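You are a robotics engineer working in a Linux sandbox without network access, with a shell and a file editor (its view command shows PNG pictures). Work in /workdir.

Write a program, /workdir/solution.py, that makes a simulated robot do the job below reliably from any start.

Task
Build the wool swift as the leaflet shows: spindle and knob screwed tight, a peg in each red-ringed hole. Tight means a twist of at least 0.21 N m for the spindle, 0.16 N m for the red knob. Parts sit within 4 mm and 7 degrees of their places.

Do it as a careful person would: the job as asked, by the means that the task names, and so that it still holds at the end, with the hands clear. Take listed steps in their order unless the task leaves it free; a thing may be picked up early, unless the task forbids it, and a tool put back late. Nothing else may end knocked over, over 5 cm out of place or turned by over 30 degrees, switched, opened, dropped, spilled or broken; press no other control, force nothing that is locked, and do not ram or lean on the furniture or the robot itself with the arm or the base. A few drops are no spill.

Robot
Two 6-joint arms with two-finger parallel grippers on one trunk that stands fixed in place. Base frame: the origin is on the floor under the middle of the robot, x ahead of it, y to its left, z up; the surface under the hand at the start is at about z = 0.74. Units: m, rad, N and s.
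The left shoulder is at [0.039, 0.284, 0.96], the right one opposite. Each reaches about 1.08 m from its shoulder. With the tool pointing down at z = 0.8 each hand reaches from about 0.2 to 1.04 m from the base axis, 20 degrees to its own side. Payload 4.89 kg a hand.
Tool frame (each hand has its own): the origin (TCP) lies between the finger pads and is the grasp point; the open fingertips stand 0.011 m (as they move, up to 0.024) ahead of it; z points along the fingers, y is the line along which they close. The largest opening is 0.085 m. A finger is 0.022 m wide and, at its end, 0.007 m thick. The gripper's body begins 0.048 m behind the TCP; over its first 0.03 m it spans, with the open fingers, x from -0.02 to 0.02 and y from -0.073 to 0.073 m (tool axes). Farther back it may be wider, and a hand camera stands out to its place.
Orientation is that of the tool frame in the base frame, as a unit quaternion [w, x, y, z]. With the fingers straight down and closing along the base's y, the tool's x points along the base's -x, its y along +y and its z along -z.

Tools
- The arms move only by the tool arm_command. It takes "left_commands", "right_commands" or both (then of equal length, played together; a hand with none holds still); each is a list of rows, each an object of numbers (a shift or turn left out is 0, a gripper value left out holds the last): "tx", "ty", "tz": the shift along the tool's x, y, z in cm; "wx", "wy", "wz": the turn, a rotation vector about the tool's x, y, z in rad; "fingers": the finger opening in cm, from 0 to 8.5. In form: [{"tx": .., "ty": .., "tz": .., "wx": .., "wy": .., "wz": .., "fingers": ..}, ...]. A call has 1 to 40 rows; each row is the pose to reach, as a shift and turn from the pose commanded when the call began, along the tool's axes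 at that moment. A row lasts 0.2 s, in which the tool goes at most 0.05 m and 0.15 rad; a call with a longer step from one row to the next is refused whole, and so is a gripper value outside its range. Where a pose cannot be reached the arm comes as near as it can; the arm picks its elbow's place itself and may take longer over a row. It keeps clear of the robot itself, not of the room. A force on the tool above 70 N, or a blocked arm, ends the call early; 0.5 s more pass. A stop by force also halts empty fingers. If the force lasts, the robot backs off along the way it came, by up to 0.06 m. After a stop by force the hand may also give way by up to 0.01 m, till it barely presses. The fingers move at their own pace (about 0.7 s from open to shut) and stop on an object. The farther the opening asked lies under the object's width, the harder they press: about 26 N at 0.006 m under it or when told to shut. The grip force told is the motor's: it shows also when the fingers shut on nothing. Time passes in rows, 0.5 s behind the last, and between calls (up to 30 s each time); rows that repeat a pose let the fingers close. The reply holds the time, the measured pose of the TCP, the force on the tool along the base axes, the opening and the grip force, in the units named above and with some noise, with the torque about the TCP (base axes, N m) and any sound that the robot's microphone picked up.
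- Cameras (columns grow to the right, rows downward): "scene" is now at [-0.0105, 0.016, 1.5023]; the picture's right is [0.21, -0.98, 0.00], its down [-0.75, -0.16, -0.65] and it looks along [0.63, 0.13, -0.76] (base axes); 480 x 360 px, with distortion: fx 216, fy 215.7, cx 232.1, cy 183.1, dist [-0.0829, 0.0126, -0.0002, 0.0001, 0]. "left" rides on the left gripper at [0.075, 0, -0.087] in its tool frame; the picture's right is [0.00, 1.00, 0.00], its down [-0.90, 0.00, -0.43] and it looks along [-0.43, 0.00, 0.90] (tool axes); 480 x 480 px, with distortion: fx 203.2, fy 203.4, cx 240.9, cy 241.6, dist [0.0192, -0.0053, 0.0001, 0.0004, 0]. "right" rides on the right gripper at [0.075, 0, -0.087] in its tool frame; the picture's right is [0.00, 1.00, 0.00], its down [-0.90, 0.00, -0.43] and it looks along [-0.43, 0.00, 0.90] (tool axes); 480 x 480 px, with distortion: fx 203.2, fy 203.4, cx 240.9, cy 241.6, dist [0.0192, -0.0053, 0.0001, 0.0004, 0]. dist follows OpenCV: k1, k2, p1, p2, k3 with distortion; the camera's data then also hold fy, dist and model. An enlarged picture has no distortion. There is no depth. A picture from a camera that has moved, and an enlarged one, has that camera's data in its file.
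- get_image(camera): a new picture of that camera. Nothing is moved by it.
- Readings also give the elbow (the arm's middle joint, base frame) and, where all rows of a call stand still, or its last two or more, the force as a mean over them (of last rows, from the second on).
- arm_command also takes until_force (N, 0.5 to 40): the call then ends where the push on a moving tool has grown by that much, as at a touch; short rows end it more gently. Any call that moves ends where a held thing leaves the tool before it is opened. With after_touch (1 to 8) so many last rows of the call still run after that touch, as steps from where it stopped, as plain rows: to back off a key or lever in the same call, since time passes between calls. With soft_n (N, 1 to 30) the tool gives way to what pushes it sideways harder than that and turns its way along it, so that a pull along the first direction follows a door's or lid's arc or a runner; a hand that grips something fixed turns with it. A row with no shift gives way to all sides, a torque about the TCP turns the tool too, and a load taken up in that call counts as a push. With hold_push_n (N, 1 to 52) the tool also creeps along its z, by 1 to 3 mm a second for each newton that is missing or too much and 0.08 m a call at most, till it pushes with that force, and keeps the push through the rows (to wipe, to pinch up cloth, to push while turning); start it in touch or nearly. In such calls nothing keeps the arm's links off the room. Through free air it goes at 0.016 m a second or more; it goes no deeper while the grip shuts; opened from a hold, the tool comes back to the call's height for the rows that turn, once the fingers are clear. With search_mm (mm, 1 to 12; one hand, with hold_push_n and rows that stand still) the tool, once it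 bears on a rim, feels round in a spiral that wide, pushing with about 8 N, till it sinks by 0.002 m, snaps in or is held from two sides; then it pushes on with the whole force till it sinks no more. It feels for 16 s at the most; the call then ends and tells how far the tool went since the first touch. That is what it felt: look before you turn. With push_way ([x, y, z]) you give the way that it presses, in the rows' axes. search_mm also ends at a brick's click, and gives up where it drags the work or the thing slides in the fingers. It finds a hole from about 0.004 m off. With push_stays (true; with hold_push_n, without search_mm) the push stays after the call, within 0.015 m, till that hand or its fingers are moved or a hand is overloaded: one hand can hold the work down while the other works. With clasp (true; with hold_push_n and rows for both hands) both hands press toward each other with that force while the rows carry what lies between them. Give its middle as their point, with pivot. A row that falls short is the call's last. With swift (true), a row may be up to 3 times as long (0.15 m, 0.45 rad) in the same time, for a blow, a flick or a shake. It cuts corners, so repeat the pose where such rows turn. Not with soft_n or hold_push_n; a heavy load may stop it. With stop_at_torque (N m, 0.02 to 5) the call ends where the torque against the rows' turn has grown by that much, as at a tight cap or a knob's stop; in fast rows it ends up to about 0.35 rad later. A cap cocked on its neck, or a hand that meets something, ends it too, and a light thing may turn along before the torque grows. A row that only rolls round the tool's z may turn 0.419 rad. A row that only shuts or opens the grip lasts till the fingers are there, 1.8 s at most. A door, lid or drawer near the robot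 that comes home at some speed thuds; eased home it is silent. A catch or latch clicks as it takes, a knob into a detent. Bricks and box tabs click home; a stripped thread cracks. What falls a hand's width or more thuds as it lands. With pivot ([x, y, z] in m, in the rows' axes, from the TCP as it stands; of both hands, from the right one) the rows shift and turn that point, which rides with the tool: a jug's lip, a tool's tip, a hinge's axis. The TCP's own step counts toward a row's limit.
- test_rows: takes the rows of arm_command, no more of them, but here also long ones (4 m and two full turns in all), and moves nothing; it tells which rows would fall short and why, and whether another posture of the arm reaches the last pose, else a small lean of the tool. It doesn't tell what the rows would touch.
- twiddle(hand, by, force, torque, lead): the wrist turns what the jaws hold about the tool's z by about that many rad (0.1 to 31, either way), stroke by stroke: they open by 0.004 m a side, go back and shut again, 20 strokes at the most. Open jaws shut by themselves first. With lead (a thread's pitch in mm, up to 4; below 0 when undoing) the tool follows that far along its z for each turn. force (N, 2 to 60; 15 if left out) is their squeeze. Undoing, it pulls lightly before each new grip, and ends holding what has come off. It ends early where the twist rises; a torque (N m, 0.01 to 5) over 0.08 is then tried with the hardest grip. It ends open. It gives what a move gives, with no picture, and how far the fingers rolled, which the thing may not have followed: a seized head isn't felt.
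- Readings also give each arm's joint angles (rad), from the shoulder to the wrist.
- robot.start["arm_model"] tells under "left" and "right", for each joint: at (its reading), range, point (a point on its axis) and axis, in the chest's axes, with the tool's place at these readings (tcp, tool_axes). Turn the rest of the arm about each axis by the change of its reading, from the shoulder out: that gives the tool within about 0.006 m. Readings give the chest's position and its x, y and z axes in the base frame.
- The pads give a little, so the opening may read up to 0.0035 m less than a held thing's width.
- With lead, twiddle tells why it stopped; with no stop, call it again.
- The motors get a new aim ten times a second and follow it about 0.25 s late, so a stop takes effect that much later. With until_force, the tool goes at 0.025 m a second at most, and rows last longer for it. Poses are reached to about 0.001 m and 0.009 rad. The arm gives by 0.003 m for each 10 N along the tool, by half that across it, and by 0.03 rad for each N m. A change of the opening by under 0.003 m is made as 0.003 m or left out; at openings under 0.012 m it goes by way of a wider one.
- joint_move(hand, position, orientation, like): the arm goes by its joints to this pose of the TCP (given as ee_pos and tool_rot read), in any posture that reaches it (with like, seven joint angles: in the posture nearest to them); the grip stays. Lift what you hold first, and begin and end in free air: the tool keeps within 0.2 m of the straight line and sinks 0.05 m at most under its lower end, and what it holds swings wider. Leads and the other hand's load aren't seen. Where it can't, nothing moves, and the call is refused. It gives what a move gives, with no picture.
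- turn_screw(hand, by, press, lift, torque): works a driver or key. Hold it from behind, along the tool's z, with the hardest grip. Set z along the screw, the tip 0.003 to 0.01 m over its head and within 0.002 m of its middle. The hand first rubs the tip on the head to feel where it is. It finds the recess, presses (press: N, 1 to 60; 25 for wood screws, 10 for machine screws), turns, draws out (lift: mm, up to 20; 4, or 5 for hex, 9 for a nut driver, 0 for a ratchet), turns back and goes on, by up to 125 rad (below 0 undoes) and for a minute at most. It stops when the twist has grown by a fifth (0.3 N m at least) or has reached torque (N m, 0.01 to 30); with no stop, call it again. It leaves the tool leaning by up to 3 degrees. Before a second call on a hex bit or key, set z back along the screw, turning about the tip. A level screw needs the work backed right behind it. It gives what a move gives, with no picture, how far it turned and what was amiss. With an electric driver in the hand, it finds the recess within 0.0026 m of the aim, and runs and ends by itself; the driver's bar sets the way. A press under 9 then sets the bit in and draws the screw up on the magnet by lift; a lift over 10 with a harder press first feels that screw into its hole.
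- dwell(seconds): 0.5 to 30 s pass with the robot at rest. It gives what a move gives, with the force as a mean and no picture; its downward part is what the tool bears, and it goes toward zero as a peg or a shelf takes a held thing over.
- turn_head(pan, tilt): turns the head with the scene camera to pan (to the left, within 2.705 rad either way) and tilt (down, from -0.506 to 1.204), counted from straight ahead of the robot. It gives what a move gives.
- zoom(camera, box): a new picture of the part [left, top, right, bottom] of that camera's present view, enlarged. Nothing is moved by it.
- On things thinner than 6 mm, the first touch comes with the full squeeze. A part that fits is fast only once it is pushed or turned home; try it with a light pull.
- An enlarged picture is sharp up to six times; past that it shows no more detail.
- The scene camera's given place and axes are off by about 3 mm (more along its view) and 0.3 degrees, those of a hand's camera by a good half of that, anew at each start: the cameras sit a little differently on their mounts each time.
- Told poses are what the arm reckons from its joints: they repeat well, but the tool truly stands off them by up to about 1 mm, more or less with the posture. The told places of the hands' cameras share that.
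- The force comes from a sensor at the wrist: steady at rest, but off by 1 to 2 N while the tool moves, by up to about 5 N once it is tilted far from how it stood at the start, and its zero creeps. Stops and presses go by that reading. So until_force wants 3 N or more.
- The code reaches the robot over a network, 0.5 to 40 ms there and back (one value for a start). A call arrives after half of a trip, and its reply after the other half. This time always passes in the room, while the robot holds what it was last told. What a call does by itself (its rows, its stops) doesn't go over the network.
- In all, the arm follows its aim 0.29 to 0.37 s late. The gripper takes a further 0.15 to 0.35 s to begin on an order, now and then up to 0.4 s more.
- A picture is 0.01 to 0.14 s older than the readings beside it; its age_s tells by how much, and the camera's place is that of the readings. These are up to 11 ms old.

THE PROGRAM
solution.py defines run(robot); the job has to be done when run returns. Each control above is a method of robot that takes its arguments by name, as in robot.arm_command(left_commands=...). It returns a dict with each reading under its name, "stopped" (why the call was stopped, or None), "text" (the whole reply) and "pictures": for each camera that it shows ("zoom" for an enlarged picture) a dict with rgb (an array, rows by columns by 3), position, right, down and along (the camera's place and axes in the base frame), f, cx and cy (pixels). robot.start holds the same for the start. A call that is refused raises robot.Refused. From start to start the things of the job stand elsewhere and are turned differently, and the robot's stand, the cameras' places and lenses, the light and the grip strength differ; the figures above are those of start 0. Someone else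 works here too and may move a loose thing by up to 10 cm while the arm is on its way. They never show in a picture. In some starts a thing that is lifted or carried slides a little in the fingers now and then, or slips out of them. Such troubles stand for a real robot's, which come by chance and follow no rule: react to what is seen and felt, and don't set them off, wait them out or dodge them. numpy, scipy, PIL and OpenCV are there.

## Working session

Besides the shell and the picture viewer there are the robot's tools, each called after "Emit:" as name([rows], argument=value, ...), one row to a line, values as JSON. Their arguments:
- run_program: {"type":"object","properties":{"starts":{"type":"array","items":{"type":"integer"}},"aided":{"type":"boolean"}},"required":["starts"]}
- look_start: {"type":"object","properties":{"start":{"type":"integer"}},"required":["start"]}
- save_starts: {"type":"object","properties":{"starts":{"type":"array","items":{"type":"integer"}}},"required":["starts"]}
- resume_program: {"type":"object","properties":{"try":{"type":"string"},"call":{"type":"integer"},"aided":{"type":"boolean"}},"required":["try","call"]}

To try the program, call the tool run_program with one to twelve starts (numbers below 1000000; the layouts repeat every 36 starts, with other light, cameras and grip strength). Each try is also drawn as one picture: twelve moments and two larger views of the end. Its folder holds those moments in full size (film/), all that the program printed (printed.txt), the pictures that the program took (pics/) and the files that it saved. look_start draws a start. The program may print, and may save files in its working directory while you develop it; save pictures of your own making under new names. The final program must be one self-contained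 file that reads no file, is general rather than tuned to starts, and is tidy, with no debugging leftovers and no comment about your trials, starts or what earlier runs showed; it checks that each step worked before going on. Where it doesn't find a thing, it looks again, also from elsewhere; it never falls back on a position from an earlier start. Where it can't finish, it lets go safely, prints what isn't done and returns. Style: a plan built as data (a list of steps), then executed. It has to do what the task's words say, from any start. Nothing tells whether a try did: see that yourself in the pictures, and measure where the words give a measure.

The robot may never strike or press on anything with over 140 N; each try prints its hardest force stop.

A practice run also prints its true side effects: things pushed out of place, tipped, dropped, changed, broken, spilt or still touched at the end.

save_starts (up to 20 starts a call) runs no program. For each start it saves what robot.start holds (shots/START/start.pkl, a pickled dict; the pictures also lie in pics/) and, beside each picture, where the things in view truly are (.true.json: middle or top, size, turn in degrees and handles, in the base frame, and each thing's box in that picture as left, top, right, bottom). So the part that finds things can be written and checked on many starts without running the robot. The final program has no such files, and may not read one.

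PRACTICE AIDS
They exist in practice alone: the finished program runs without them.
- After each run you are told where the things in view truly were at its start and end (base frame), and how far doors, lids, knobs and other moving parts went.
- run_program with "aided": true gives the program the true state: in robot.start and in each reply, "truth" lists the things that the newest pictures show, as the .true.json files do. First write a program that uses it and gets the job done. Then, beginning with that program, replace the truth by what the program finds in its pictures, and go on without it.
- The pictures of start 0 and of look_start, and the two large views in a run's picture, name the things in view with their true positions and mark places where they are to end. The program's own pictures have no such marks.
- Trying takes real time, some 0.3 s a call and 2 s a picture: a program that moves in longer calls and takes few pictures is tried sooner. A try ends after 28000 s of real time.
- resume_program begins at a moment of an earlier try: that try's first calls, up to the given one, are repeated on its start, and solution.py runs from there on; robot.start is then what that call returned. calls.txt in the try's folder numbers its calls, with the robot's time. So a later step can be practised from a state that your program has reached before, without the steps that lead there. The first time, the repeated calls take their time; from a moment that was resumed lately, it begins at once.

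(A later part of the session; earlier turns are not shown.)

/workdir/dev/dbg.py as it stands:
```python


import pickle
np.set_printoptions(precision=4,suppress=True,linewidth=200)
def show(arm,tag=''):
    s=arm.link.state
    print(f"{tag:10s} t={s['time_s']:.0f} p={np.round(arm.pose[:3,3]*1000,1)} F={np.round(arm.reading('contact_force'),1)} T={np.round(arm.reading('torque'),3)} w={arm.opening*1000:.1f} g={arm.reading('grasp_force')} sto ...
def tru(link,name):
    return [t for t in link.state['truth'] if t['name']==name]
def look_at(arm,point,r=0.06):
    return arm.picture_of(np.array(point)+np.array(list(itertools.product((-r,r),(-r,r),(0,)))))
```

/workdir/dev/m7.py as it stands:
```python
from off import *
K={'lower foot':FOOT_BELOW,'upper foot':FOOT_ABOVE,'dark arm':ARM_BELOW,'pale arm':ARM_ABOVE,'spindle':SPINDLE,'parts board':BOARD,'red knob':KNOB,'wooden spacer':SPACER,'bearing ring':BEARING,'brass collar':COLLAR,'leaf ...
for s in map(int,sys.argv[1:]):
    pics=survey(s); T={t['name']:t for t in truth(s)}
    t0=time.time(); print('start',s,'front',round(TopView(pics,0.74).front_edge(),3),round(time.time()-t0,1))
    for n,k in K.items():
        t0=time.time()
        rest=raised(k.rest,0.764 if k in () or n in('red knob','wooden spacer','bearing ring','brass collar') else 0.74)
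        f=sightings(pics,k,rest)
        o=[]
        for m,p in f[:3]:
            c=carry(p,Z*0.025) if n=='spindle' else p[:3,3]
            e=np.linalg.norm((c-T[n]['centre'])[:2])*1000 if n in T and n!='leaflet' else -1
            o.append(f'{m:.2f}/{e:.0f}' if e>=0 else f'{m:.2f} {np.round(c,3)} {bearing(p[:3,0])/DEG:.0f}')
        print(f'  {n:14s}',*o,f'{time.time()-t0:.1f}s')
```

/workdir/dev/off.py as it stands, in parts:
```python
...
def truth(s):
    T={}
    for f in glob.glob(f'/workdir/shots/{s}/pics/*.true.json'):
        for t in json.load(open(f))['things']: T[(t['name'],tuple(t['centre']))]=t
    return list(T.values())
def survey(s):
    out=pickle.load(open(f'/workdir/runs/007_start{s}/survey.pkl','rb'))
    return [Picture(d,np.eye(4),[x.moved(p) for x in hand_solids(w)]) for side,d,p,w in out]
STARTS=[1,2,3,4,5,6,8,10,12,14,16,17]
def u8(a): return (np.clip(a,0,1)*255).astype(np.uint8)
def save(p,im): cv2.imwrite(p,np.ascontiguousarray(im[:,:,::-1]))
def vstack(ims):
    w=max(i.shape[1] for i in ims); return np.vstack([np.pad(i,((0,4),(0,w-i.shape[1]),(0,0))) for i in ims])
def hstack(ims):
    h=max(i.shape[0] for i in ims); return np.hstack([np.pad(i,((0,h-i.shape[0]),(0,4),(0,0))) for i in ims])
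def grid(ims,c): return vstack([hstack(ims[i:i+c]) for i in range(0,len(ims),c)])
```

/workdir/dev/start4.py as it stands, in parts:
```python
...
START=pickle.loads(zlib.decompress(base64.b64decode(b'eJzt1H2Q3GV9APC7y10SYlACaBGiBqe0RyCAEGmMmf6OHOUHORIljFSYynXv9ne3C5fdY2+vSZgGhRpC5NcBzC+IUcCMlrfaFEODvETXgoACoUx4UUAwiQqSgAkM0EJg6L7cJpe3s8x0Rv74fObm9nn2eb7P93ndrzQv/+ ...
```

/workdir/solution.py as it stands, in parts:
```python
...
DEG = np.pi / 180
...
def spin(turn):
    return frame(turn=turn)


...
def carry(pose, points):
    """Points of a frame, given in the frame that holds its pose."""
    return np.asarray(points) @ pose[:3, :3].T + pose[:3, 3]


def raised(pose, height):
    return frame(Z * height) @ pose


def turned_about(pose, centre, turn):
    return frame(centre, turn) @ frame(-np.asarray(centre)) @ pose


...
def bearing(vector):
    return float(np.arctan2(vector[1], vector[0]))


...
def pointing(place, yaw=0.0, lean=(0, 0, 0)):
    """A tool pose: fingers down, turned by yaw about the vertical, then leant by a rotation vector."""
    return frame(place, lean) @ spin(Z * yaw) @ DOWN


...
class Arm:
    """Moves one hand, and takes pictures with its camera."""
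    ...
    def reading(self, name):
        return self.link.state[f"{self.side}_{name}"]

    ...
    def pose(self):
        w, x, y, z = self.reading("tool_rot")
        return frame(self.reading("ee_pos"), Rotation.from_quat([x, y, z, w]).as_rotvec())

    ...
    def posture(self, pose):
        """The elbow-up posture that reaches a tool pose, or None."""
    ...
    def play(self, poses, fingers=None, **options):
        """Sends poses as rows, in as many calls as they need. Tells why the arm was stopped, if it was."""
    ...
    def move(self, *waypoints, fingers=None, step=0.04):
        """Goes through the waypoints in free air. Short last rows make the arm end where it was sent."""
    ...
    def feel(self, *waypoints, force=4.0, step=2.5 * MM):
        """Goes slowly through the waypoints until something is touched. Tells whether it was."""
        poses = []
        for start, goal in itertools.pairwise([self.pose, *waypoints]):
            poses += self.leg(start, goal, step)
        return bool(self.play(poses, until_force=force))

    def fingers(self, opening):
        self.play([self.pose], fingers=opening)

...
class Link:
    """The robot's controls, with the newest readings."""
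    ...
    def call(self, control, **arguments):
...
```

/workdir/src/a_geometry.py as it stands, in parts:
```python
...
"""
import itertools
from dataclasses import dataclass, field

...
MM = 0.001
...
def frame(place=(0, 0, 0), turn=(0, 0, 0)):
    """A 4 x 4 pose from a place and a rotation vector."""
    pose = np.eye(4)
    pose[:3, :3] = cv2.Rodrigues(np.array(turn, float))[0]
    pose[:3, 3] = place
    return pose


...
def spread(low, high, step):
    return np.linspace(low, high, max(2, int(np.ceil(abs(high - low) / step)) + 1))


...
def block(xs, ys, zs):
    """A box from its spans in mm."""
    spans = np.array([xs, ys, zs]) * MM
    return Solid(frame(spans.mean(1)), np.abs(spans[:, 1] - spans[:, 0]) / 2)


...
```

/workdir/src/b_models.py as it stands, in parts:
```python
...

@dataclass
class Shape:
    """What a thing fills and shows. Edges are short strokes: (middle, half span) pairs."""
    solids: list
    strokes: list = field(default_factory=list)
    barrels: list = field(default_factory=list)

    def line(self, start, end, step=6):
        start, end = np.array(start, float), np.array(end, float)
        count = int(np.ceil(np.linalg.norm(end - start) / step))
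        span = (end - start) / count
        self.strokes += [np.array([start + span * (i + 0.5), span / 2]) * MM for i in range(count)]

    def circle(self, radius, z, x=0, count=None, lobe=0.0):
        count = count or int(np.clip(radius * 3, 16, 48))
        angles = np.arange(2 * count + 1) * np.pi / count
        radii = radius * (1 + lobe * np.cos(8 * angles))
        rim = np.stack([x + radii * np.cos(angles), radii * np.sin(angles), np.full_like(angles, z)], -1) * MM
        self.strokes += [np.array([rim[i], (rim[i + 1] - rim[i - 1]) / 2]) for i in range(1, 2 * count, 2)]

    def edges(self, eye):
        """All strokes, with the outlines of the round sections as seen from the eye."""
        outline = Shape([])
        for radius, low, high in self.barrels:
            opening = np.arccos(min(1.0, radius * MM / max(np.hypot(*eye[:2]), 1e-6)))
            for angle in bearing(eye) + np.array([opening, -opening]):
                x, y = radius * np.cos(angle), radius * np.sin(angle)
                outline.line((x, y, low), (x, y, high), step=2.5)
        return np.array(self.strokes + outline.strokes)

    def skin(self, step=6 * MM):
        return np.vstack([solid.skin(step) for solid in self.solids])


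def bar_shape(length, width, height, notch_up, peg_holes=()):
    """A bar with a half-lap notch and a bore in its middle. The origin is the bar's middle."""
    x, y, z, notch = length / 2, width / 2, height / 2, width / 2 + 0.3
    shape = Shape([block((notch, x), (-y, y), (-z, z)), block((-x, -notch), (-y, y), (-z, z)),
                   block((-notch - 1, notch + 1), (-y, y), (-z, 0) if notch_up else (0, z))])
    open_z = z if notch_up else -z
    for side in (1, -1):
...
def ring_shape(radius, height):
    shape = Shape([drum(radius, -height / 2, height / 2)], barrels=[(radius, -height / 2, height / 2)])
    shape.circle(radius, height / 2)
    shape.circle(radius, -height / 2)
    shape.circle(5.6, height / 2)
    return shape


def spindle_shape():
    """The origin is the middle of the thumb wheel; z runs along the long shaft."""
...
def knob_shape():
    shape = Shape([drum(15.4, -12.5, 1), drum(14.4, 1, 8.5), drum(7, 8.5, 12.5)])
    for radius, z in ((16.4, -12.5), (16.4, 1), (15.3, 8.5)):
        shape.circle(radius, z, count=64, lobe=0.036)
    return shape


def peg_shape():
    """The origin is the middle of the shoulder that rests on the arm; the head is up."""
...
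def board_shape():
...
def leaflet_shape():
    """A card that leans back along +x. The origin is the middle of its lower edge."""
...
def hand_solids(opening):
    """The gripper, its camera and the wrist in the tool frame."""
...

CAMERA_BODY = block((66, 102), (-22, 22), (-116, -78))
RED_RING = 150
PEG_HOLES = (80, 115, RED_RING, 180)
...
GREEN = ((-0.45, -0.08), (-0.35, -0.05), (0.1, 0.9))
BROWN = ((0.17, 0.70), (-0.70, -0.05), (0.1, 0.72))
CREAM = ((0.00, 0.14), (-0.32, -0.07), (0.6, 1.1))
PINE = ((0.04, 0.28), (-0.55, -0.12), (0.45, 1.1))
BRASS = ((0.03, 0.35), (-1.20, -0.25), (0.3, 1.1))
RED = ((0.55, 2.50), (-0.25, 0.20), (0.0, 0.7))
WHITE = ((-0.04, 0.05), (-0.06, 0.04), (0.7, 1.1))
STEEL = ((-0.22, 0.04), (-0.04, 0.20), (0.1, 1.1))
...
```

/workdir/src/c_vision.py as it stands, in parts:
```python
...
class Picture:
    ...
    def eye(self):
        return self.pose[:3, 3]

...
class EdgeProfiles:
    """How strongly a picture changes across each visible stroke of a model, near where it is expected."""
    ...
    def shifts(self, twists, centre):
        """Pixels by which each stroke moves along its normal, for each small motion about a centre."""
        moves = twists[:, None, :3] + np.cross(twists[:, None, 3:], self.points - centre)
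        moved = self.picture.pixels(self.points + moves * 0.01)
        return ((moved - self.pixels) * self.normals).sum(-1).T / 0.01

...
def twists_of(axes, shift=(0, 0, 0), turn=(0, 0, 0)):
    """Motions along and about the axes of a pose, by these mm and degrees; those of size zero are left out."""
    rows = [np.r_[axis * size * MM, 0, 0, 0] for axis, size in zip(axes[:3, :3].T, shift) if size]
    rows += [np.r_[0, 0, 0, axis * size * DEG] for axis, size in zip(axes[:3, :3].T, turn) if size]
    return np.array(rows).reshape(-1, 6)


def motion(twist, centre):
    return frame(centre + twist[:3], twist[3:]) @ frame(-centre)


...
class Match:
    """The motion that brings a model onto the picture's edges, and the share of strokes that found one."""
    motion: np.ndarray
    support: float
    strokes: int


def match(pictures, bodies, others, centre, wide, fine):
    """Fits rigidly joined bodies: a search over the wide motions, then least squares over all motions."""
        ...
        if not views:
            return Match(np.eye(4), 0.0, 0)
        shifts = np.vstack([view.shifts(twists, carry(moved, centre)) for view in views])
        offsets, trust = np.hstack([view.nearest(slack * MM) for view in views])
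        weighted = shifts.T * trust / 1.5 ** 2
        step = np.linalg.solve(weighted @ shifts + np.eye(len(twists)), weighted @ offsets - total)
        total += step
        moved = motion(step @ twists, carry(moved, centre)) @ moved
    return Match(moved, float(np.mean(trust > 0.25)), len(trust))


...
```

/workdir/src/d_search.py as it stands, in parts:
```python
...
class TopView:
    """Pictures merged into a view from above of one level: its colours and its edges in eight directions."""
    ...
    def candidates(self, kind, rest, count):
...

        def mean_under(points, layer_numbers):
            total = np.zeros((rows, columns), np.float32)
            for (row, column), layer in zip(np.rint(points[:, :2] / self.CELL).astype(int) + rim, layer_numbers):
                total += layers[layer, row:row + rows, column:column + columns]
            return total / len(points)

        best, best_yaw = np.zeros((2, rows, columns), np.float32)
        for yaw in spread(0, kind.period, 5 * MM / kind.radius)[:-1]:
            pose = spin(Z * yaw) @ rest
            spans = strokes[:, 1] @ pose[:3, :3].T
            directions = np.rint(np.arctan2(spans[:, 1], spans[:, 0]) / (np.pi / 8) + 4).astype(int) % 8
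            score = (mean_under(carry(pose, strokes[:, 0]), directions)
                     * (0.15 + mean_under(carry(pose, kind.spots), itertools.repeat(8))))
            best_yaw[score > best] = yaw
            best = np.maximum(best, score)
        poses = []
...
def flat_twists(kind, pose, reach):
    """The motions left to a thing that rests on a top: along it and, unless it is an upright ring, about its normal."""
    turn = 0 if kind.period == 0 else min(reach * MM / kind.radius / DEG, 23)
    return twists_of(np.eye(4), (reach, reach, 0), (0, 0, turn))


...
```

```bash
cd /workdir; cat > dev/e10.py <<'E'
def run(robot):
    link=Link(robot); link.state={**START,**{}}
    L,R=[Arm(link,s) for s in('left','right')]
    link.call('dwell',seconds=0.5)
    def tail(): print('   ',link.state['text'].split('head pan')[1][20:].replace('\n',' | '))
    def tr():
        look_at(L,(0.448,0.279,0.77),0.05); print([(t['name'],t['centre'],t['yaw'],t['tilt']) for t in link.state['truth'] if t['name'] in('spindle','lower foot')])
    L.move(pointing((0.4473,0.28,0.817),0)); L.fingers(0); show(L,'grip'); tr()
    for k in range(5):
        L.play([L.pose@spin(Z*0.05),L.pose@spin(Z*0.1),L.pose@spin(Z*0.1)]); show(L,'roll')
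    tr()
    r=link.call('twiddle',hand='left',by=1.5,force=60,torque=0.3); show(L,'twiddle'); tail(); tr()
    r=link.call('twiddle',hand='left',by=1.5,force=60,torque=0.3,lead=1.25); show(L,'twiddle'); tail(); tr()
E
cat src/*.py dev/dbg.py dev/start4.py dev/e10.py > solution.py
```

```text
(no output)
```

Emit:
resume_program(try="runs/015_start4", call=81, aided=true)

```text
start 4: the program ran to its end; ended at 393 s after 14 calls; force stops 0; side effects: none; picture: runs/016_start4/film.png
truly, at the start (base frame, m): lower foot middle [0.877, 0.241, 0.753], turned 4.0 degrees; upper foot middle [0.79, 0.098, 0.753], turned -180.0 degrees; wooden spacer middle [0.605, -0.204, 0.775], turned -96.0 degrees; bearing ring middle [0.581, -0.139, 0.768], turned -96.0 degrees; dark arm middle [0.804, 0.368, 0.749], turned -12.0 degrees; pale arm middle [0.755, 0.572, 0.749], turned -16.0 degrees; brass collar middle [0.525, -0.196, 0.768], turned -96.0 degrees; peg middle [0.79, -0.161, 0.798], turned -96.0 degrees; peg middle [0.784, -0.22, 0.798], turned -96.0 degrees; peg middle [0.736, -0.155, 0.798], turned -96.0 degrees; peg middle [0.73, -0.215, 0.798], turned -96.0 degrees; spindle middle [0.552, 0.122, 0.753], turned 122.0 degrees; red knob middle [0.669, -0.214, 0.776], turned -96.0 degrees; parts board middle [0.653, -0.177, 0.752], turned -96.0 degrees
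truly, at the end (base frame, m): lower foot middle [0.447, 0.279, 0.753], turned 36.0 degrees; upper foot middle [0.447, 0.279, 0.753], turned 127.0 degrees; wooden spacer middle [0.605, -0.204, 0.775], turned -96.0 degrees; bearing ring middle [0.581, -0.139, 0.768], turned -96.0 degrees; dark arm middle [0.804, 0.368, 0.749], turned -12.0 degrees; pale arm middle [0.755, 0.572, 0.749], turned -16.0 degrees; brass collar middle [0.525, -0.196, 0.768], turned -96.0 degrees; peg middle [0.79, -0.161, 0.798], turned -96.0 degrees; peg middle [0.784, -0.22, 0.798], turned -96.0 degrees; peg middle [0.736, -0.155, 0.798], turned -96.0 degrees; peg middle [0.73, -0.215, 0.798], turned -96.0 degrees; spindle middle [0.447, 0.279, 0.798], turned -106.0 degrees; red knob middle [0.669, -0.214, 0.776], turned -96.0 degrees; lavender basket middle [0.67, -0.795, 0.775], turned -90.0 degrees; sieve plate middle [0.61, -0.88, 0.752], turned -90.0 degrees
grip       t=363 p=[447.3 279.6 817.3] F=[1.  1.1 0.9] T=[ 0.    0.11 -0.03] w=8.1 g=39.9 stop=None
[('lower foot', [0.447, 0.28, 0.753], 44.0, 0), ('spindle', [0.447, 0.28, 0.798], -98.0, 0)]
roll       t=365 p=[447.2 279.7 817.3] F=[0.3 0.7 0.7] T=[-0.08  0.05  0.1 ] w=8.1 g=39.7 stop=None
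roll       t=366 p=[447.2 279.7 817.3] F=[ 0.6 -0.5  0.5] T=[0.06 0.08 0.06] w=8.1 g=39.7 stop=None
roll       t=367 p=[447.2 279.8 817.3] F=[ 0.2 -0.3  1. ] T=[0.05 0.03 0.08] w=8.1 g=39.2 stop=None
roll       t=368 p=[447.  279.9 817.3] F=[0.4 0.3 0.6] T=[0.03 0.15 0.09] w=8.1 g=39.5 stop=None
roll       t=370 p=[447.1 279.9 817.3] F=[ 1.3 -0.5  0.7] T=[0.07 0.16 0.08] w=8.1 g=39.4 stop=None
[('lower foot', [0.447, 0.28, 0.753], 44.0, 0), ('spindle', [0.447, 0.28, 0.798], -99.0, 0)]
twiddle    t=377 p=[446.7 280.6 817.2] F=[0.8 0.2 0.5] T=[-0.03  0.11  0.  ] w=13.9 g=0.1 stop=None
    3] | fingers rolled: 1.501 | strokes: 2
[('lower foot', [0.447, 0.279, 0.753], 43.0, 0), ('spindle', [0.447, 0.279, 0.798], -99.0, 0)]
twiddle    t=393 p=[446.2 278.9 817.3] F=[ 0.5 -0.3  0.6] T=[ 0.04  0.06 -0.01] w=13.9 g=0.1 stop=None
    3] | fingers rolled: 1.501 | strokes: 2
[('lower foot', [0.447, 0.279, 0.753], 36.0, 0), ('spindle', [0.447, 0.279, 0.798], -106.0, 0)]
```

```bash
cd /workdir; cat > dev/e10.py <<'E'
def run(robot):
    link=Link(robot); link.state={**START,**{}}
    L,R=[Arm(link,s) for s in('left','right')]
    link.call('dwell',seconds=0.5)
    def tail(): print('   ',link.state['text'].split('head pan')[1][20:].replace('\n',' | '))
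    def tr():
        look_at(L,(0.448,0.279,0.77),0.05); print([(t['name'],t['centre'],t['yaw'],t['tilt']) for t in link.state['truth'] if t['name'] in('spindle','lower foot')])
    c=np.array([0.447,0.279,0.766])
    L.move(pointing((0.447,0.279,0.90),0)); L.fingers(0.05)
    th=25*DEG
    g=spin(Z*-40*DEG)@pointing((0,0,0),0,Y*th)   # camera up
    g[:3,3]=c+Z*(0.0015+0.011*np.sin(th))-g[:3,2]*0.0233
    print(g,L.posture(g))
    L.move(raised(g,0.11),raised(g,0.02)); L.feel(g); L.fingers(0); show(L,'grip'); tr()
    link.call('dwell',seconds=1); show(L,'rest')
    opts=dict(hold_push_n=15,push_way=(L.pose[:3,:3].T@-Z).tolist())
    for k in range(10):
        p=L.pose
        L.play([turned_about(p,c,-Z*0.03),turned_about(p,c,-Z*0.06),turned_about(p,c,-Z*0.06),turned_about(p,c,-Z*0.06)],**opts); show(L,'turn'); print(bearing(L.pose[:3,1])/DEG)
        if k%2: tr()
        if 'crack' in link.state['text'] or 'sound' in link.state['text']: tail()
E
cat src/*.py dev/dbg.py dev/start4.py dev/e10.py > solution.py
```

```text
(no output)
```

Emit:
resume_program(try="runs/016_start4", call=95, aided=true)

```text
start 4: the program ran to its end; ended at 425 s after 23 calls; force stops 0; side effects: swift cross is still touched; swift spindle is still touched; picture: runs/017_start4/film.png
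truly, at the start (base frame, m): lower foot middle [0.877, 0.241, 0.753], turned 4.0 degrees; upper foot middle [0.79, 0.098, 0.753], turned -180.0 degrees; wooden spacer middle [0.605, -0.204, 0.775], turned -96.0 degrees; bearing ring middle [0.581, -0.139, 0.768], turned -96.0 degrees; dark arm middle [0.804, 0.368, 0.749], turned -12.0 degrees; pale arm middle [0.755, 0.572, 0.749], turned -16.0 degrees; brass collar middle [0.525, -0.196, 0.768], turned -96.0 degrees; peg middle [0.79, -0.161, 0.798], turned -96.0 degrees; peg middle [0.784, -0.22, 0.798], turned -96.0 degrees; peg middle [0.736, -0.155, 0.798], turned -96.0 degrees; peg middle [0.73, -0.215, 0.798], turned -96.0 degrees; spindle middle [0.552, 0.122, 0.753], turned 122.0 degrees; red knob middle [0.669, -0.214, 0.776], turned -96.0 degrees; parts board middle [0.653, -0.177, 0.752], turned -96.0 degrees
truly, at the end (base frame, m): lower foot middle [0.447, 0.279, 0.753], turned 36.0 degrees; upper foot middle [0.447, 0.279, 0.753], turned 127.0 degrees; wooden spacer middle [0.605, -0.204, 0.775], turned -96.0 degrees; bearing ring middle [0.581, -0.139, 0.768], turned -96.0 degrees; dark arm middle [0.804, 0.368, 0.749], turned -12.0 degrees; pale arm middle [0.755, 0.572, 0.749], turned -16.0 degrees; brass collar middle [0.525, -0.196, 0.768], turned -96.0 degrees; peg middle [0.79, -0.161, 0.798], turned -96.0 degrees; peg middle [0.784, -0.22, 0.798], turned -96.0 degrees; peg middle [0.736, -0.155, 0.798], turned -96.0 degrees; peg middle [0.73, -0.215, 0.798], turned -96.0 degrees; spindle middle [0.447, 0.279, 0.798], turned -126.0 degrees; red knob middle [0.669, -0.214, 0.776], turned -96.0 degrees; lavender basket middle [0.67, -0.795, 0.775], turned -90.0 degrees; sieve plate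 middle [0.61, -0.88, 0.752], turned -90.0 degrees
[[-0.6943  0.6428 -0.3237  0.4545]
 [ 0.5826  0.766   0.2717  0.2727]
 [ 0.4226  0.     -0.9063  0.7933]
 [ 0.      0.      0.      1.    ]] Posture(joints=array([[0.5328, 0.207 , 1.0124],
       [0.4412, 0.2219, 1.0496],
       [0.4628, 0.3542, 1.0496],
       [0.2185, 0.3941, 1.3535]]), heading=np.float64(-0.16189501690545777), roll=-0.49408117923861955, spare=np.float64(0.39911299100172953))
grip       t=409 p=[454.9 272.6 793. ] F=[ 1.5 -0.3  0.6] T=[-0.01  0.15  0.01] w=31.9 g=39.8 stop=None
[('lower foot', [0.447, 0.279, 0.753], 36.0, 0), ('spindle', [0.447, 0.279, 0.798], -106.0, 0)]
rest       t=410 p=[454.9 272.6 793. ] F=[ 1.6 -0.4  1.2] T=[0.01 0.15 0.01] w=31.9 g=39.9 stop=None
turn       t=412 p=[454.7 272.2 792.9] F=[-3.2 -0.2 15.4] T=[0.06 0.27 0.33] w=31.9 g=39.9 stop=None
47.11077864723527
turn       t=413 p=[454.3 271.7 792.9] F=[-3.3  0.9 15.8] T=[0.03 0.4  0.44] w=31.9 g=39.8 stop=None
43.659396928586844
[('lower foot', [0.447, 0.279, 0.753], 36.0, 0), ('spindle', [0.447, 0.279, 0.798], -111.0, 0)]
turn       t=414 p=[454.1 270.6 792.3] F=[ 0.1 -0.8 14.9] T=[0.08 0.34 0.19] w=31.6 g=39.2 stop=None
39.81606022345632
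turn       t=416 p=[453.7 270.2 791.9] F=[ 0.2 -2.4 14.8] T=[0.12 0.16 0.3 ] w=31.6 g=39.9 stop=None
36.747369294980224
[('lower foot', [0.447, 0.279, 0.753], 36.0, 0), ('spindle', [0.447, 0.279, 0.798], -111.0, 0)]
turn       t=418 p=[452.7 270.1 791.8] F=[ 0.7 -3.  13. ] T=[0.21 0.26 0.1 ] w=31.3 g=39.8 stop=None
32.80576841293059
turn       t=419 p=[452.3 269.8 791.8] F=[ 0.4 -1.5 16.4] T=[-0.11  0.48  0.19] w=31.3 g=39.5 stop=None
29.443277964307704
[('lower foot', [0.447, 0.279, 0.753], 36.0, 0), ('spindle', [0.447, 0.279, 0.798], -116.0, 0)]
turn       t=420 p=[451.9 269.6 791.6] F=[-0.9 -2.3 16.5] T=[-0.05  0.48  0.38] w=31.3 g=40.1 stop=None
26.28573022577017
turn       t=422 p=[451.4 269.4 791.6] F=[ 0.3 -1.7 14.3] T=[0.07 0.3  0.57] w=31.3 g=39.9 stop=None
23.243962961812013
[('lower foot', [0.447, 0.279, 0.753], 36.0, 0), ('spindle', [0.447, 0.279, 0.798], -122.0, 0)]
turn       t=423 p=[451.1 268.9 791.7] F=[ 0.3 -1.2 16.9] T=[-0.03  0.29  0.71] w=31.6 g=39.3 stop=None
20.149329550511748
turn       t=425 p=[450.3 268.2 791.5] F=[ 0.5 -0.3 16.8] T=[-0.13  0.34  0.9 ] w=31.6 g=39.5 stop=None
16.806923764341914
[('lower foot', [0.447, 0.279, 0.753], 36.0, 0), ('spindle', [0.447, 0.279, 0.798], -126.0, 0)]
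```

```bash
cd /workdir; cat > dev/e10.py <<'E'
def run(robot):
    link=Link(robot); link.state={**START,**{}}
    L,R=[Arm(link,s) for s in('left','right')]
    link.call('dwell',seconds=0.5)
    def tail(): print('   ',link.state['text'].split('head pan')[1][20:].replace('\n',' | '))
    def tr():
        look_at(L,(0.448,0.279,0.77),0.05); return [(t['yaw']) for t in link.state['truth'] if t['name'] in('spindle','lower foot')]
    c=np.array([0.447,0.279,0.766])
    L.move(pointing((0.447,0.279,0.90),0)); L.fingers(0.05)
    th=25*DEG
    g=spin(Z*-20*DEG)@pointing((0,0,0),0,-Y*th)   # camera down
    g[:3,3]=c+Z*(0.003+0.011*np.sin(th))-g[:3,2]*0.0233
    print(L.posture(g))
    L.move(raised(g,0.11),raised(g,0.02)); L.feel(g)
    h=spin(Z*-53*DEG)@pointing((0,0,0),np.pi,Y*th)
    h[:3,3]=c+carry(spin(Z*-53*DEG),X*0.105)-h[:3,2]*0.012
    print(R.posture(h))
    R.move(raised(h,0.25),raised(h,0.03),fingers=0.06); R.feel(h); R.fingers(0); show(R,'hold')
    L.fingers(0); show(L,'grip'); print(tr())
    link.call('dwell',seconds=1); show(L,'rest')
    for k in range(14):
        p=L.pose
        L.play([turned_about(p,c,-Z*0.025),turned_about(p,c,-Z*0.05),turned_about(p,c,-Z*0.05),turned_about(p,c,-Z*0.05)])
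        T=np.array(L.reading('torque'))+np.cross(L.pose[:3,3]-c,L.reading('contact_force'))
        print(f'tool {bearing(L.pose[:3,1])/DEG:.1f} Tz {T[2]:.3f} raw {L.reading("torque")[2]} w {L.opening} F {L.reading("contact_force")}',tr())
        if 'crack' in link.state['text'] or 'sound' in link.state['text']: tail()
E
cat src/*.py dev/dbg.py dev/start4.py dev/e10.py > solution.py
```

```text
(no output)
```

Emit:
resume_program(try="runs/016_start4", call=95, aided=true)

```text
start 4: the program ran to its end; ended at 442 s after 39 calls; force stops 0; side effects: swift cross is still touched; swift spindle is still touched; picture: runs/018_start4/film.png
truly, at the start (base frame, m): lower foot middle [0.877, 0.241, 0.753], turned 4.0 degrees; upper foot middle [0.79, 0.098, 0.753], turned -180.0 degrees; wooden spacer middle [0.605, -0.204, 0.775], turned -96.0 degrees; bearing ring middle [0.581, -0.139, 0.768], turned -96.0 degrees; dark arm middle [0.804, 0.368, 0.749], turned -12.0 degrees; pale arm middle [0.755, 0.572, 0.749], turned -16.0 degrees; brass collar middle [0.525, -0.196, 0.768], turned -96.0 degrees; peg middle [0.79, -0.161, 0.798], turned -96.0 degrees; peg middle [0.784, -0.22, 0.798], turned -96.0 degrees; peg middle [0.736, -0.155, 0.798], turned -96.0 degrees; peg middle [0.73, -0.215, 0.798], turned -96.0 degrees; spindle middle [0.552, 0.122, 0.753], turned 122.0 degrees; red knob middle [0.669, -0.214, 0.776], turned -96.0 degrees; parts board middle [0.653, -0.177, 0.752], turned -96.0 degrees
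truly, at the end (base frame, m): lower foot middle [0.447, 0.279, 0.753], turned 36.0 degrees; upper foot middle [0.447, 0.279, 0.753], turned 127.0 degrees; bearing ring middle [0.581, -0.139, 0.768], turned -96.0 degrees; dark arm middle [0.804, 0.368, 0.749], turned -12.0 degrees; pale arm middle [0.755, 0.572, 0.749], turned -16.0 degrees; spindle middle [0.447, 0.279, 0.798], turned -121.0 degrees; parts board middle [0.653, -0.177, 0.752], turned -96.0 degrees
None
Posture(joints=array([[ 0.5748,  0.1094,  0.9963],
       [ 0.4932,  0.0515,  0.9976],
       [ 0.5707, -0.0578,  0.9976],
       [ 0.3201, -0.2355,  1.241 ]]), heading=np.float64(0.616901111489003), roll=1.6026497086614289, spare=np.float64(0.18971370909320473))
hold       t=418 p=[513.  190.8 777.4] F=[0.3 0.9 0.8] T=[-0.13  0.02  0.05] w=45.3 g=39.2 stop=None
grip       t=420 p=[437.7 282.2 794.6] F=[0.  3.2 1.4] T=[-0.28  0.02 -0.09] w=31.9 g=39.7 stop=None
[36.0, -106.0]
rest       t=421 p=[437.7 282.1 794.6] F=[-0.7  1.6  1. ] T=[-0.09 -0.05 -0.07] w=31.9 g=39.8 stop=None
tool 67.6 Tz 0.220 raw 0.21 w 0.0319 F [0.1, -1.2, 1.7] [36.0, -109.0]
tool 64.9 Tz 0.214 raw 0.23 w 0.0319 F [-0.2, 2.0, 0.9] [36.0, -111.0]
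tool 61.9 Tz 0.146 raw 0.15 w 0.0316 F [-1.5, 1.3, 1.6] [36.0, -111.0]
tool 59.0 Tz 0.156 raw 0.18 w 0.0316 F [0.2, 2.7, 1.1] [36.0, -112.0]
tool 56.4 Tz 0.299 raw 0.31 w 0.0313 F [-0.4, 1.7, 2.0] [36.0, -113.0]
tool 53.7 Tz 0.303 raw 0.33 w 0.0313 F [1.6, 2.1, 0.5] [36.0, -115.0]
tool 50.8 Tz 0.492 raw 0.51 w 0.0316 F [-0.9, 3.3, 0.3] [36.0, -116.0]
tool 48.3 Tz 0.601 raw 0.63 w 0.0316 F [0.9, 3.2, 0.7] [35.0, -118.0]
tool 45.6 Tz 0.683 raw 0.71 w 0.0316 F [1.7, 2.0, 0.5] [35.0, -119.0]
tool 42.7 Tz 0.584 raw 0.63 w 0.0316 F [1.5, 5.2, 1.7] [36.0, -120.0]
tool 39.4 Tz 0.455 raw 0.48 w 0.0319 F [0.3, 3.6, 0.8] [36.0, -120.0]
tool 36.7 Tz 0.214 raw 0.23 w 0.0319 F [-0.2, 3.4, 1.3] [36.0, -121.0]
tool 33.5 Tz 0.400 raw 0.4 w 0.0319 F [-0.7, 1.3, 0.8] [36.0, -121.0]
tool 30.0 Tz 0.214 raw 0.22 w 0.0316 F [-0.2, 1.8, 0.2] [36.0, -121.0]
```

```bash
cd /workdir/dev; cat > m8.py <<'E'
from off import *
# top views of the surveyed starts
ims=[]
for s in (8,16,10,3):
    tv=TopView(survey(s),0.755)
    im=u8(tv.rgb)[::-1,::-1]
    im=im[20:320,100:520]
    im=cv2.resize(im,None,fx=1.5,fy=1.5,interpolation=cv2.INTER_CUBIC); cv2.putText(im,str(s),(5,20),0,0.7,(255,0,0),2); ims.append(im)
save('a.png',grid(ims,2))
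E
python3 m8.py
```

```text
(no output)
```

View /workdir/dev/a.png

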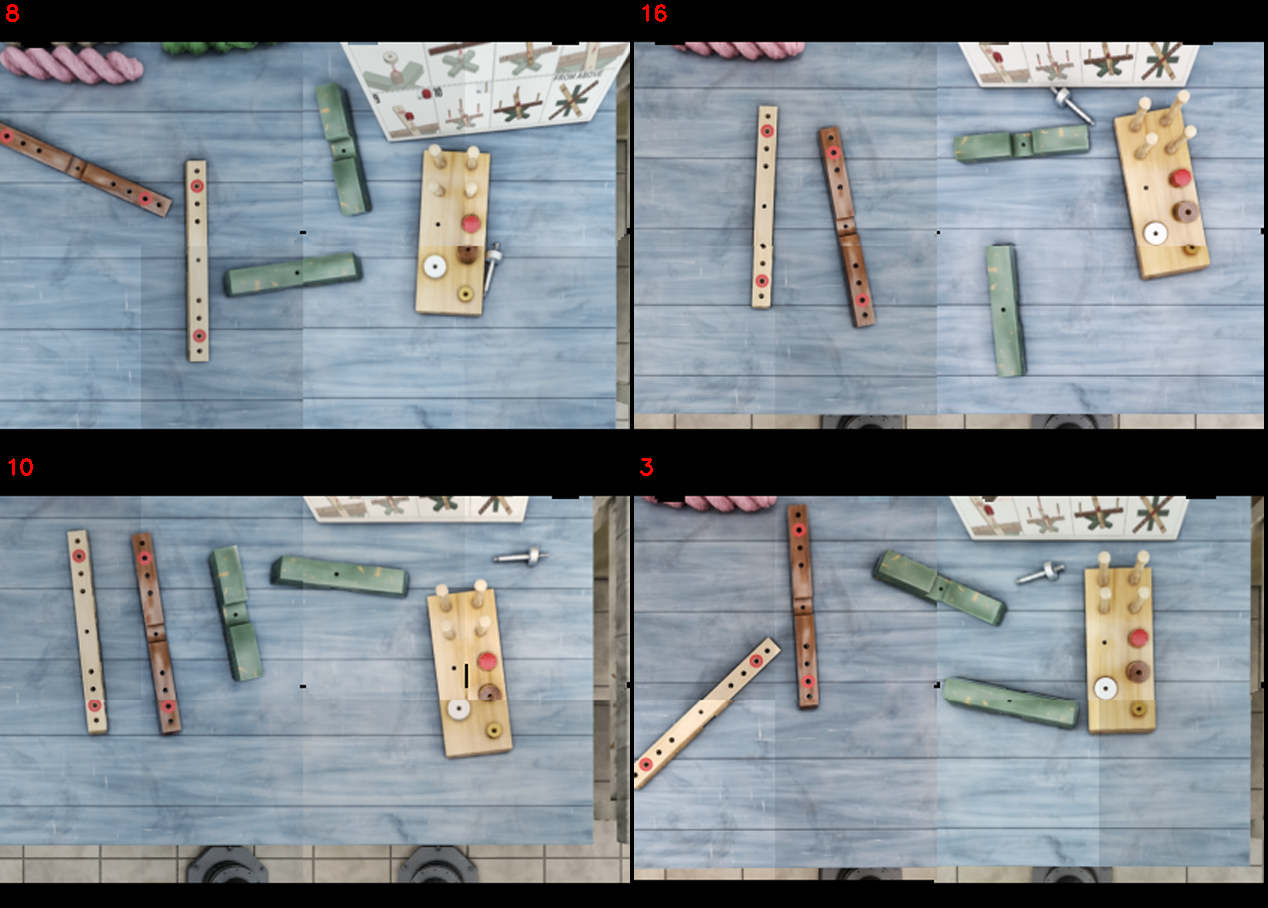

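```bash
cd /workdir; python3 - <<'E'
import re
p='src/b_models.py'; s=open(p).read()
a=s.index('@dataclass\nclass Kind:')
s=s[:a]+'''@dataclass
class Hold:
    """Where the pads may take a part, in mm: how high on its axis, its width there, how far the tips
    may pass that point, how far along a bar, and whether they close along the axis."""
    height: float
    width: float
    depth: float
    aside: float = 0.0
    on_faces: bool = False
    cost: float = 0.0


@dataclass
class Kind:
    """A sort of thing: its shape, its colour at some spots, its ways to rest on a flat top and to be held."""
    shape: Shape
    colour: tuple
    spots: np.ndarray
    rests: list
    holds: list = field(default_factory=list)
    is_round: bool = False
    period: float = np.pi

    @property
    def radius(self):
        return float(np.linalg.norm(np.array(self.shape.strokes)[:, 0], axis=-1).max())

    def period_at(self, pose):
        """After what turn about the vertical the thing looks the same; zero if after any."""
        return self.period if is_upright(pose) else 2 * np.pi


def is_upright(pose):
    return abs(pose[2, 2]) > 0.9


def spots(xs, ys, zs):
    return np.array(list(itertools.product(xs, ys, zs)), float) * MM


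def resting(height, lean=0.0):
    return frame(Z * height * MM, Y * lean * DEG)


def bar_kind(length, width, height, notch_up, colour, peg_holes=()):
    along = [x for x in np.linspace(-length / 2 + 6, length / 2 - 6, 14) if abs(abs(x) - RED_RING) > 14 and abs(x) > 28]
    depth = height / 2 - 2
    holds = [Hold(0, width, depth, width / 2 + 15), Hold(0, width, depth, -width / 2 - 15, cost=0.7),
             Hold(0, width, depth, width / 2 + 35, cost=1.5)]
    return Kind(bar_shape(length, width, height, notch_up, peg_holes), colour,
                spots(along, (-width / 3.2, width / 3.2), [height / 2]), [resting(height / 2)], holds)


def ring_kind(radius, height, colour):
    middle = (radius + 6) / 2 / np.sqrt(2)
    return Kind(ring_shape(radius, height), colour, spots((-middle, middle), (-middle, middle), [height / 2]),
                [resting(height / 2), resting(radius, 90)], [Hold(0, 2 * radius, 8)], True, 0.0)


FOOT_BELOW = bar_kind(260, 45, 26, True, GREEN)
FOOT_ABOVE = bar_kind(260, 45, 26, False, GREEN)
ARM_BELOW = bar_kind(400, 36, 18, True, BROWN, PEG_HOLES)
ARM_ABOVE = bar_kind(400, 36, 18, False, CREAM, PEG_HOLES)
SPACER = ring_kind(18.75, 22, BROWN)
BEARING = ring_kind(20.75, 9, WHITE)
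COLLAR = ring_kind(12.8, 9, BRASS)
KNOB = Kind(knob_shape(), RED, spots((-7, 7), (-7, 7), [11]), [resting(12.5), resting(16, 90)],
            [Hold(-4, 33, 6)], True, np.pi / 4)
WHEEL = Hold(0, 32, 12)
SHAFT = Hold(27, 8, 6)
SPINDLE = Kind(spindle_shape(), STEEL, spots([0], [0], (-15, 0, 20, 40, 60)), [resting(16.8, 99.8)],
               [SHAFT, WHEEL, Hold(0, 14, -5.5, on_faces=True, cost=0.8)], True, 0.0)
PEG = Kind(peg_shape(), CREAM, spots([0], [0], (5, 20, 35, 50, 65, 77)), [resting(8.5, 89.2)],
           [Hold(76, 19, 15), Hold(40, 14, 6)], True, 0.0)
BOARD = Kind(board_shape(), PINE, spots((-55, 0, 55), range(-150, 151, 50), [12]), [resting(12)])
LEAFLET = Kind(leaflet_shape(), WHITE, spots([5], range(-200, 201, 25), [7]), [resting(0)], period=2 * np.pi)
'''
s=s.replace('''CAMERA_BODY = block(''','''@functools.cache
def hand_skin(opening_mm):
    solids = hand_solids(opening_mm * MM) + [CAMERA_BODY]
    return np.vstack([solid.skin(12 * MM if solid.is_round else 6 * MM) for solid in solids])


CAMERA_BODY = block(''')
s=s.replace('''    def skin(self, step=6 * MM):
        return np.vstack([solid.skin(step) for solid in self.solids])
''','''    @functools.cached_property
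    def skin(self):
        return np.vstack([solid.skin(6 * MM) for solid in self.solids])
''')
open(p,'w').write(s)
p='src/a_geometry.py'; s=open(p).read()
s=s.replace('import itertools\n','import functools\nimport itertools\n')
s=s.replace('''@dataclass
class Solid:''','''def cheapest(options, penalty):
    """The best of (cost, option) pairs once a slow penalty is added: its total and the option, or None."""
    best, choice = np.inf, None
    for cost, option in sorted(options, key=lambda pair: pair[0]):
        if cost >= best:
            break
        total = cost + penalty(option)
        if total < best:
            best, choice = total, option
    return best, choice


@dataclass
class Solid:''')
open(p,'w').write(s)
p='src/d_search.py'; s=open(p).read()
s=s.replace('spread(0, kind.period, 5 * MM / kind.radius)','spread(0, kind.period_at(rest), 5 * MM / kind.radius)')
s=s.replace('''    turn = 0 if kind.period == 0 else min(reach * MM / kind.radius / DEG, 23)
    return twists_of(np.eye(4), (reach, reach, 0), (0, 0, turn))
''','''    turn = min(reach * MM / kind.radius, kind.period_at(pose) / 2, 23 * DEG)
    along = pose[:3, 0] if is_upright(pose) else pose[:3, 2]
    return twists_of(spin(Z * bearing(along)), (reach, reach, 0), (0, 0, turn / DEG))
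''')
open(p,'w').write(s)
p='src/c_vision.py'; s=open(p).read()
s=s.replace('''    return Match(moved, float(np.mean(trust > 0.25)), len(trust))
''','''    telling = np.c_[np.ones(len(trust)), shifts[:, :len(wide)] ** 2]
    return Match(moved, float(((trust > 0.25) @ telling / (telling.sum(0) + 1e-9)).min()), len(trust))
''').replace('and the share of strokes that found one."""','''and the share of strokes that found one,
    taken for the motion that they pin down worst."""''')
open(p,'w').write(s)
E
cd dev; sed -i 's/k\.rest,/k.rests[0],/' m7.py; python3 m7.py 1 2 3 4 5 6 8 10 12 14 16 17 > /tmp/o.txt; python3 - <<'E'
import re
for l in open('/tmp/o.txt'):
    if l.startswith('start'): print('\n'+l.strip(),end=' ')
    else:
        n=l[2:16].strip(); r=l[16:].split()
        print('|',n.split()[0][:5],*(r[:2] if n!='leaflet' else [re.sub(r' +',' ',l[16:].strip())[:60]]),end=' ')
E
```

```text
start 1 front 0.36 1.0 | lower 0.67/198 0.58/2 | upper 0.68/1 0.46/204 | dark 0.99/3 0.43/87 | pale 0.97/2 0.24/78 | spind 0.78/3 0.55/129 | parts 0.90/2 0.41/80 | red 0.87/2 0.34/560 | woode 0.73/2 0.54/554 | beari 0.66/3 0.61/328 | brass 0.93/4 0.64/266 | leafl 0.79 [ 0.966 -0.054 0.741] -1 0.50 [ 0.673 -0.481 0.74 ] -90 
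start 2 front 0.357 0.9 | lower 0.60/2 0.45/126 | upper 0.72/2 0.61/125 | dark 0.70/2 0.35/487 | pale 0.95/2 0.40/178 | spind 0.76/1 0.39/468 | parts 0.79/1 0.49/1094 | red 0.70/0 0.51/639 | woode 0.41/9 0.41/642 | beari 0.77/1 0.62/337 | brass 0.57/214 0.49/266 | leafl 0.73 [ 0.965 -0.235 0.739] -3 0.27 [0.356 0.33 0.74 ] -180 0 
start 3 front 0.309 0.9 | lower 0.77/3 0.65/267 | upper 0.81/3 0.74/270 | dark 0.98/1 0.42/81 | pale 0.93/1 0.29/79 | spind 0.71/2 0.52/495 | parts 0.73/2 0.33/58 | red 0.79/2 0.52/711 | woode 0.74/3 0.59/663 | beari 0.69/3 0.58/318 | brass 0.78/1 0.56/206 | leafl 0.75 [ 0.97 -0.101 0.741] -0 0.34 [0.976 0.01 0.74 ] -0 0.30 
start 4 front 0.306 0.9 | lower 0.70/4 0.66/171 | upper 0.72/4 0.65/164 | dark 0.95/4 0.32/80 | pale 0.99/3 0.32/80 | spind 0.52/4 0.45/26 | parts 0.91/2 0.21/69 | red 0.85/2 0.40/822 | woode 0.81/4 0.70/612 | beari 0.70/4 0.56/401 | brass 0.86/3 0.57/261 | leafl 0.76 [ 0.966 -0.113 0.742] -0 0.34 [0.306 0.366 0.741] -0 0. 
start 5 front 0.357 1.0 | lower 0.74/2 0.70/233 | upper 0.71/1 0.60/233 | dark 0.97/2 0.42/79 | pale 0.98/2 0.29/80 | spind 0.93/2 0.50/943 | parts 0.94/2 0.44/91 | red 0.81/2 0.37/956 | woode 0.55/681 0.55/684 | beari 0.83/1 0.59/284 | brass 0.86/1 0.62/256 | leafl 0.61 [ 1.009 -0.094 0.741] -2 0.53 [ 0.669 -0.534 0.74 ] -90 
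start 6 front 0.354 0.9 | lower 0.72/4 0.65/280 | upper 0.76/4 0.67/274 | dark 0.95/1 0.43/88 | pale 0.97/1 0.30/692 | spind 0.63/2 0.33/117 | parts 0.91/4 0.42/68 | red 0.87/4 0.57/706 | woode 0.76/4 0.61/689 | beari 0.82/4 0.56/330 | brass 0.84/4 0.72/258 | leafl 0.45 [0.352 0.021 0.741] -0 0.38 [0.437 0.677 0.74 ] -0 0.36 
start 8 front 0.285 0.9 | lower 0.69/3 0.65/266 | upper 0.73/3 0.63/269 | dark 0.92/3 0.48/210 | pale 0.99/1 0.23/79 | spind 0.87/1 0.36/300 | parts 0.88/3 0.21/62 | red 0.90/2 0.38/652 | woode 0.79/0 0.56/11 | beari 0.66/1 0.49/452 | brass 0.85/1 0.57/1025 | leafl 0.60 [ 0.88 -0.202 0.743] 6 0.43 [ 0.981 -0.184 0.74 ] -174  
start 10 front 0.354 0.9 | lower 0.85/3 0.53/225 | upper 0.78/223 0.71/3 | dark 0.85/3 0.35/83 | pale 0.94/2 0.27/82 | spind 0.77/1 0.45/8 | parts 0.84/1 0.25/73 | red 0.94/2 0.33/783 | woode 0.84/1 0.48/675 | beari 0.79/2 0.58/400 | brass 0.90/2 0.51/266 | leafl 0.61 [ 1.012 -0.063 0.74 ] 0 0.48 [ 0.566 -0.486 0.74 ] -90  
start 12 front 0.405 1.0 | lower 0.83/1 0.36/265 | upper 0.77/267 0.63/4 | dark 0.95/1 0.40/86 | pale 0.97/1 0.26/81 | spind 0.59/7 0.48/321 | parts 0.77/5 0.22/56 | red 0.86/5 0.16/776 | woode 0.62/5 0.59/650 | beari 0.87/4 0.29/547 | brass 0.94/5 0.68/257 | leafl 0.48 [ 0.702 -0.435 0.74 ] -90 0.41 [ 0.825 -0.435 0.74 ] -9 
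start 14 front 0.285 1.0 | lower 0.57/5 0.50/173 | upper 0.64/5 0.55/163 | dark 0.74/4 0.22/82 | pale 0.79/5 0.40/259 | spind 0.78/4 0.53/505 | parts 0.87/2 0.28/72 | red 0.86/3 0.22/904 | woode 0.67/2 0.49/936 | beari 0.74/2 0.65/375 | brass 0.83/3 0.52/259 | leafl 0.59 [ 0.908 -0.093 0.74 ] 2 0.48 [ 0.911 -0.198 0.741] 2 0. 
start 16 front 0.306 1.0 | lower 0.77/336 0.55/1 | upper 0.77/0 0.56/335 | dark 0.87/3 0.34/78 | pale 0.97/3 0.30/80 | spind 0.91/1 0.64/8 | parts 0.82/1 0.50/1127 | red 0.77/1 0.21/687 | woode 0.76/0 0.48/680 | beari 0.73/0 0.58/315 | brass 0.86/0 0.60/259 | leafl 0.74 [ 0.967 -0.118 0.743] 0 0.25 [ 0.974 -0.223 0.739] 0 0. 
start 17 front 0.309 0.9 | lower 0.69/1 0.63/358 | upper 0.71/1 0.52/360 | dark 0.82/4 0.33/83 | pale 0.98/5 0.34/209 | spind 0.84/2 0.40/213 | parts 0.88/1 0.29/88 | red 0.83/0 0.46/579 | woode 0.94/1 0.63/566 | beari 0.79/1 0.53/407 | brass 0.95/2 0.41/270 | leafl 0.72 [ 0.52 -0.488 0.74 ] -90 0.61 [ 0.613 -0.488 0.74 ] -90 
```

```bash
cd /workdir/dev; cat > m9.py <<'E'
from off import *
N=Shape(FOOT_BELOW.shape.solids)
for side in(1,-1): N.line((side*23.5,-19,12.3),(side*23.5,19,12.3),step=9)
for s in STARTS:
    pics=survey(s); T={t['name']:t for t in truth(s)}
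    o=[]
    for n in('lower foot','upper foot'):
        pose=frame(T[n]['centre'],Z*T[n]['yaw']*DEG)
        f=match(pics,[(FOOT_ABOVE.shape,pose)],[],pose[:3,3],flat_twists(FOOT_ABOVE,pose,8),twists_of(np.eye(4),(0,0,1.5)))
        pose=f.motion@pose
        vs=[EdgeProfiles(p,[(N,pose)],[],2*MM) for p in pics]
        st=np.hstack([v.strength.max(1) for v in vs if len(v.points)])
        o.append(np.percentile(st,[25,50,75]))
    print(s,np.round(o[0],3),np.round(o[1],3))
E
python3 m9.py
```

```text
Traceback (most recent call last):
  File "/workdir/dev/m9.py", line 12, in <module>
    st=np.hstack([v.strength.max(1) for v in vs if len(v.points)])
ValueError: need at least one array to concatenate
```

```bash
cd /workdir/dev; sed -i 's/N=Shape(FOOT_BELOW.shape.solids)/N=Shape([])/' m9.py; python3 m9.py
```

```text
1 [0.096 0.158 0.181] [0.003 0.005 0.006]
2 [0.06  0.075 0.098] [0.004 0.005 0.006]
3 [0.063 0.066 0.079] [0.006 0.008 0.01 ]
4 [0.075 0.083 0.094] [0.004 0.007 0.009]
5 [0.064 0.081 0.089] [0.004 0.005 0.006]
6 [0.06  0.069 0.083] [0.004 0.007 0.009]
8 [0.092 0.107 0.118] [0.005 0.007 0.009]
10 [0.14  0.148 0.159] [0.008 0.01  0.012]
12 [0.097 0.128 0.136] [0.004 0.006 0.009]
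14 [0.139 0.152 0.16 ] [0.006 0.008 0.011]
16 [0.105 0.122 0.176] [0.005 0.006 0.009]
17 [0.068 0.085 0.095] [0.006 0.007 0.009]
```

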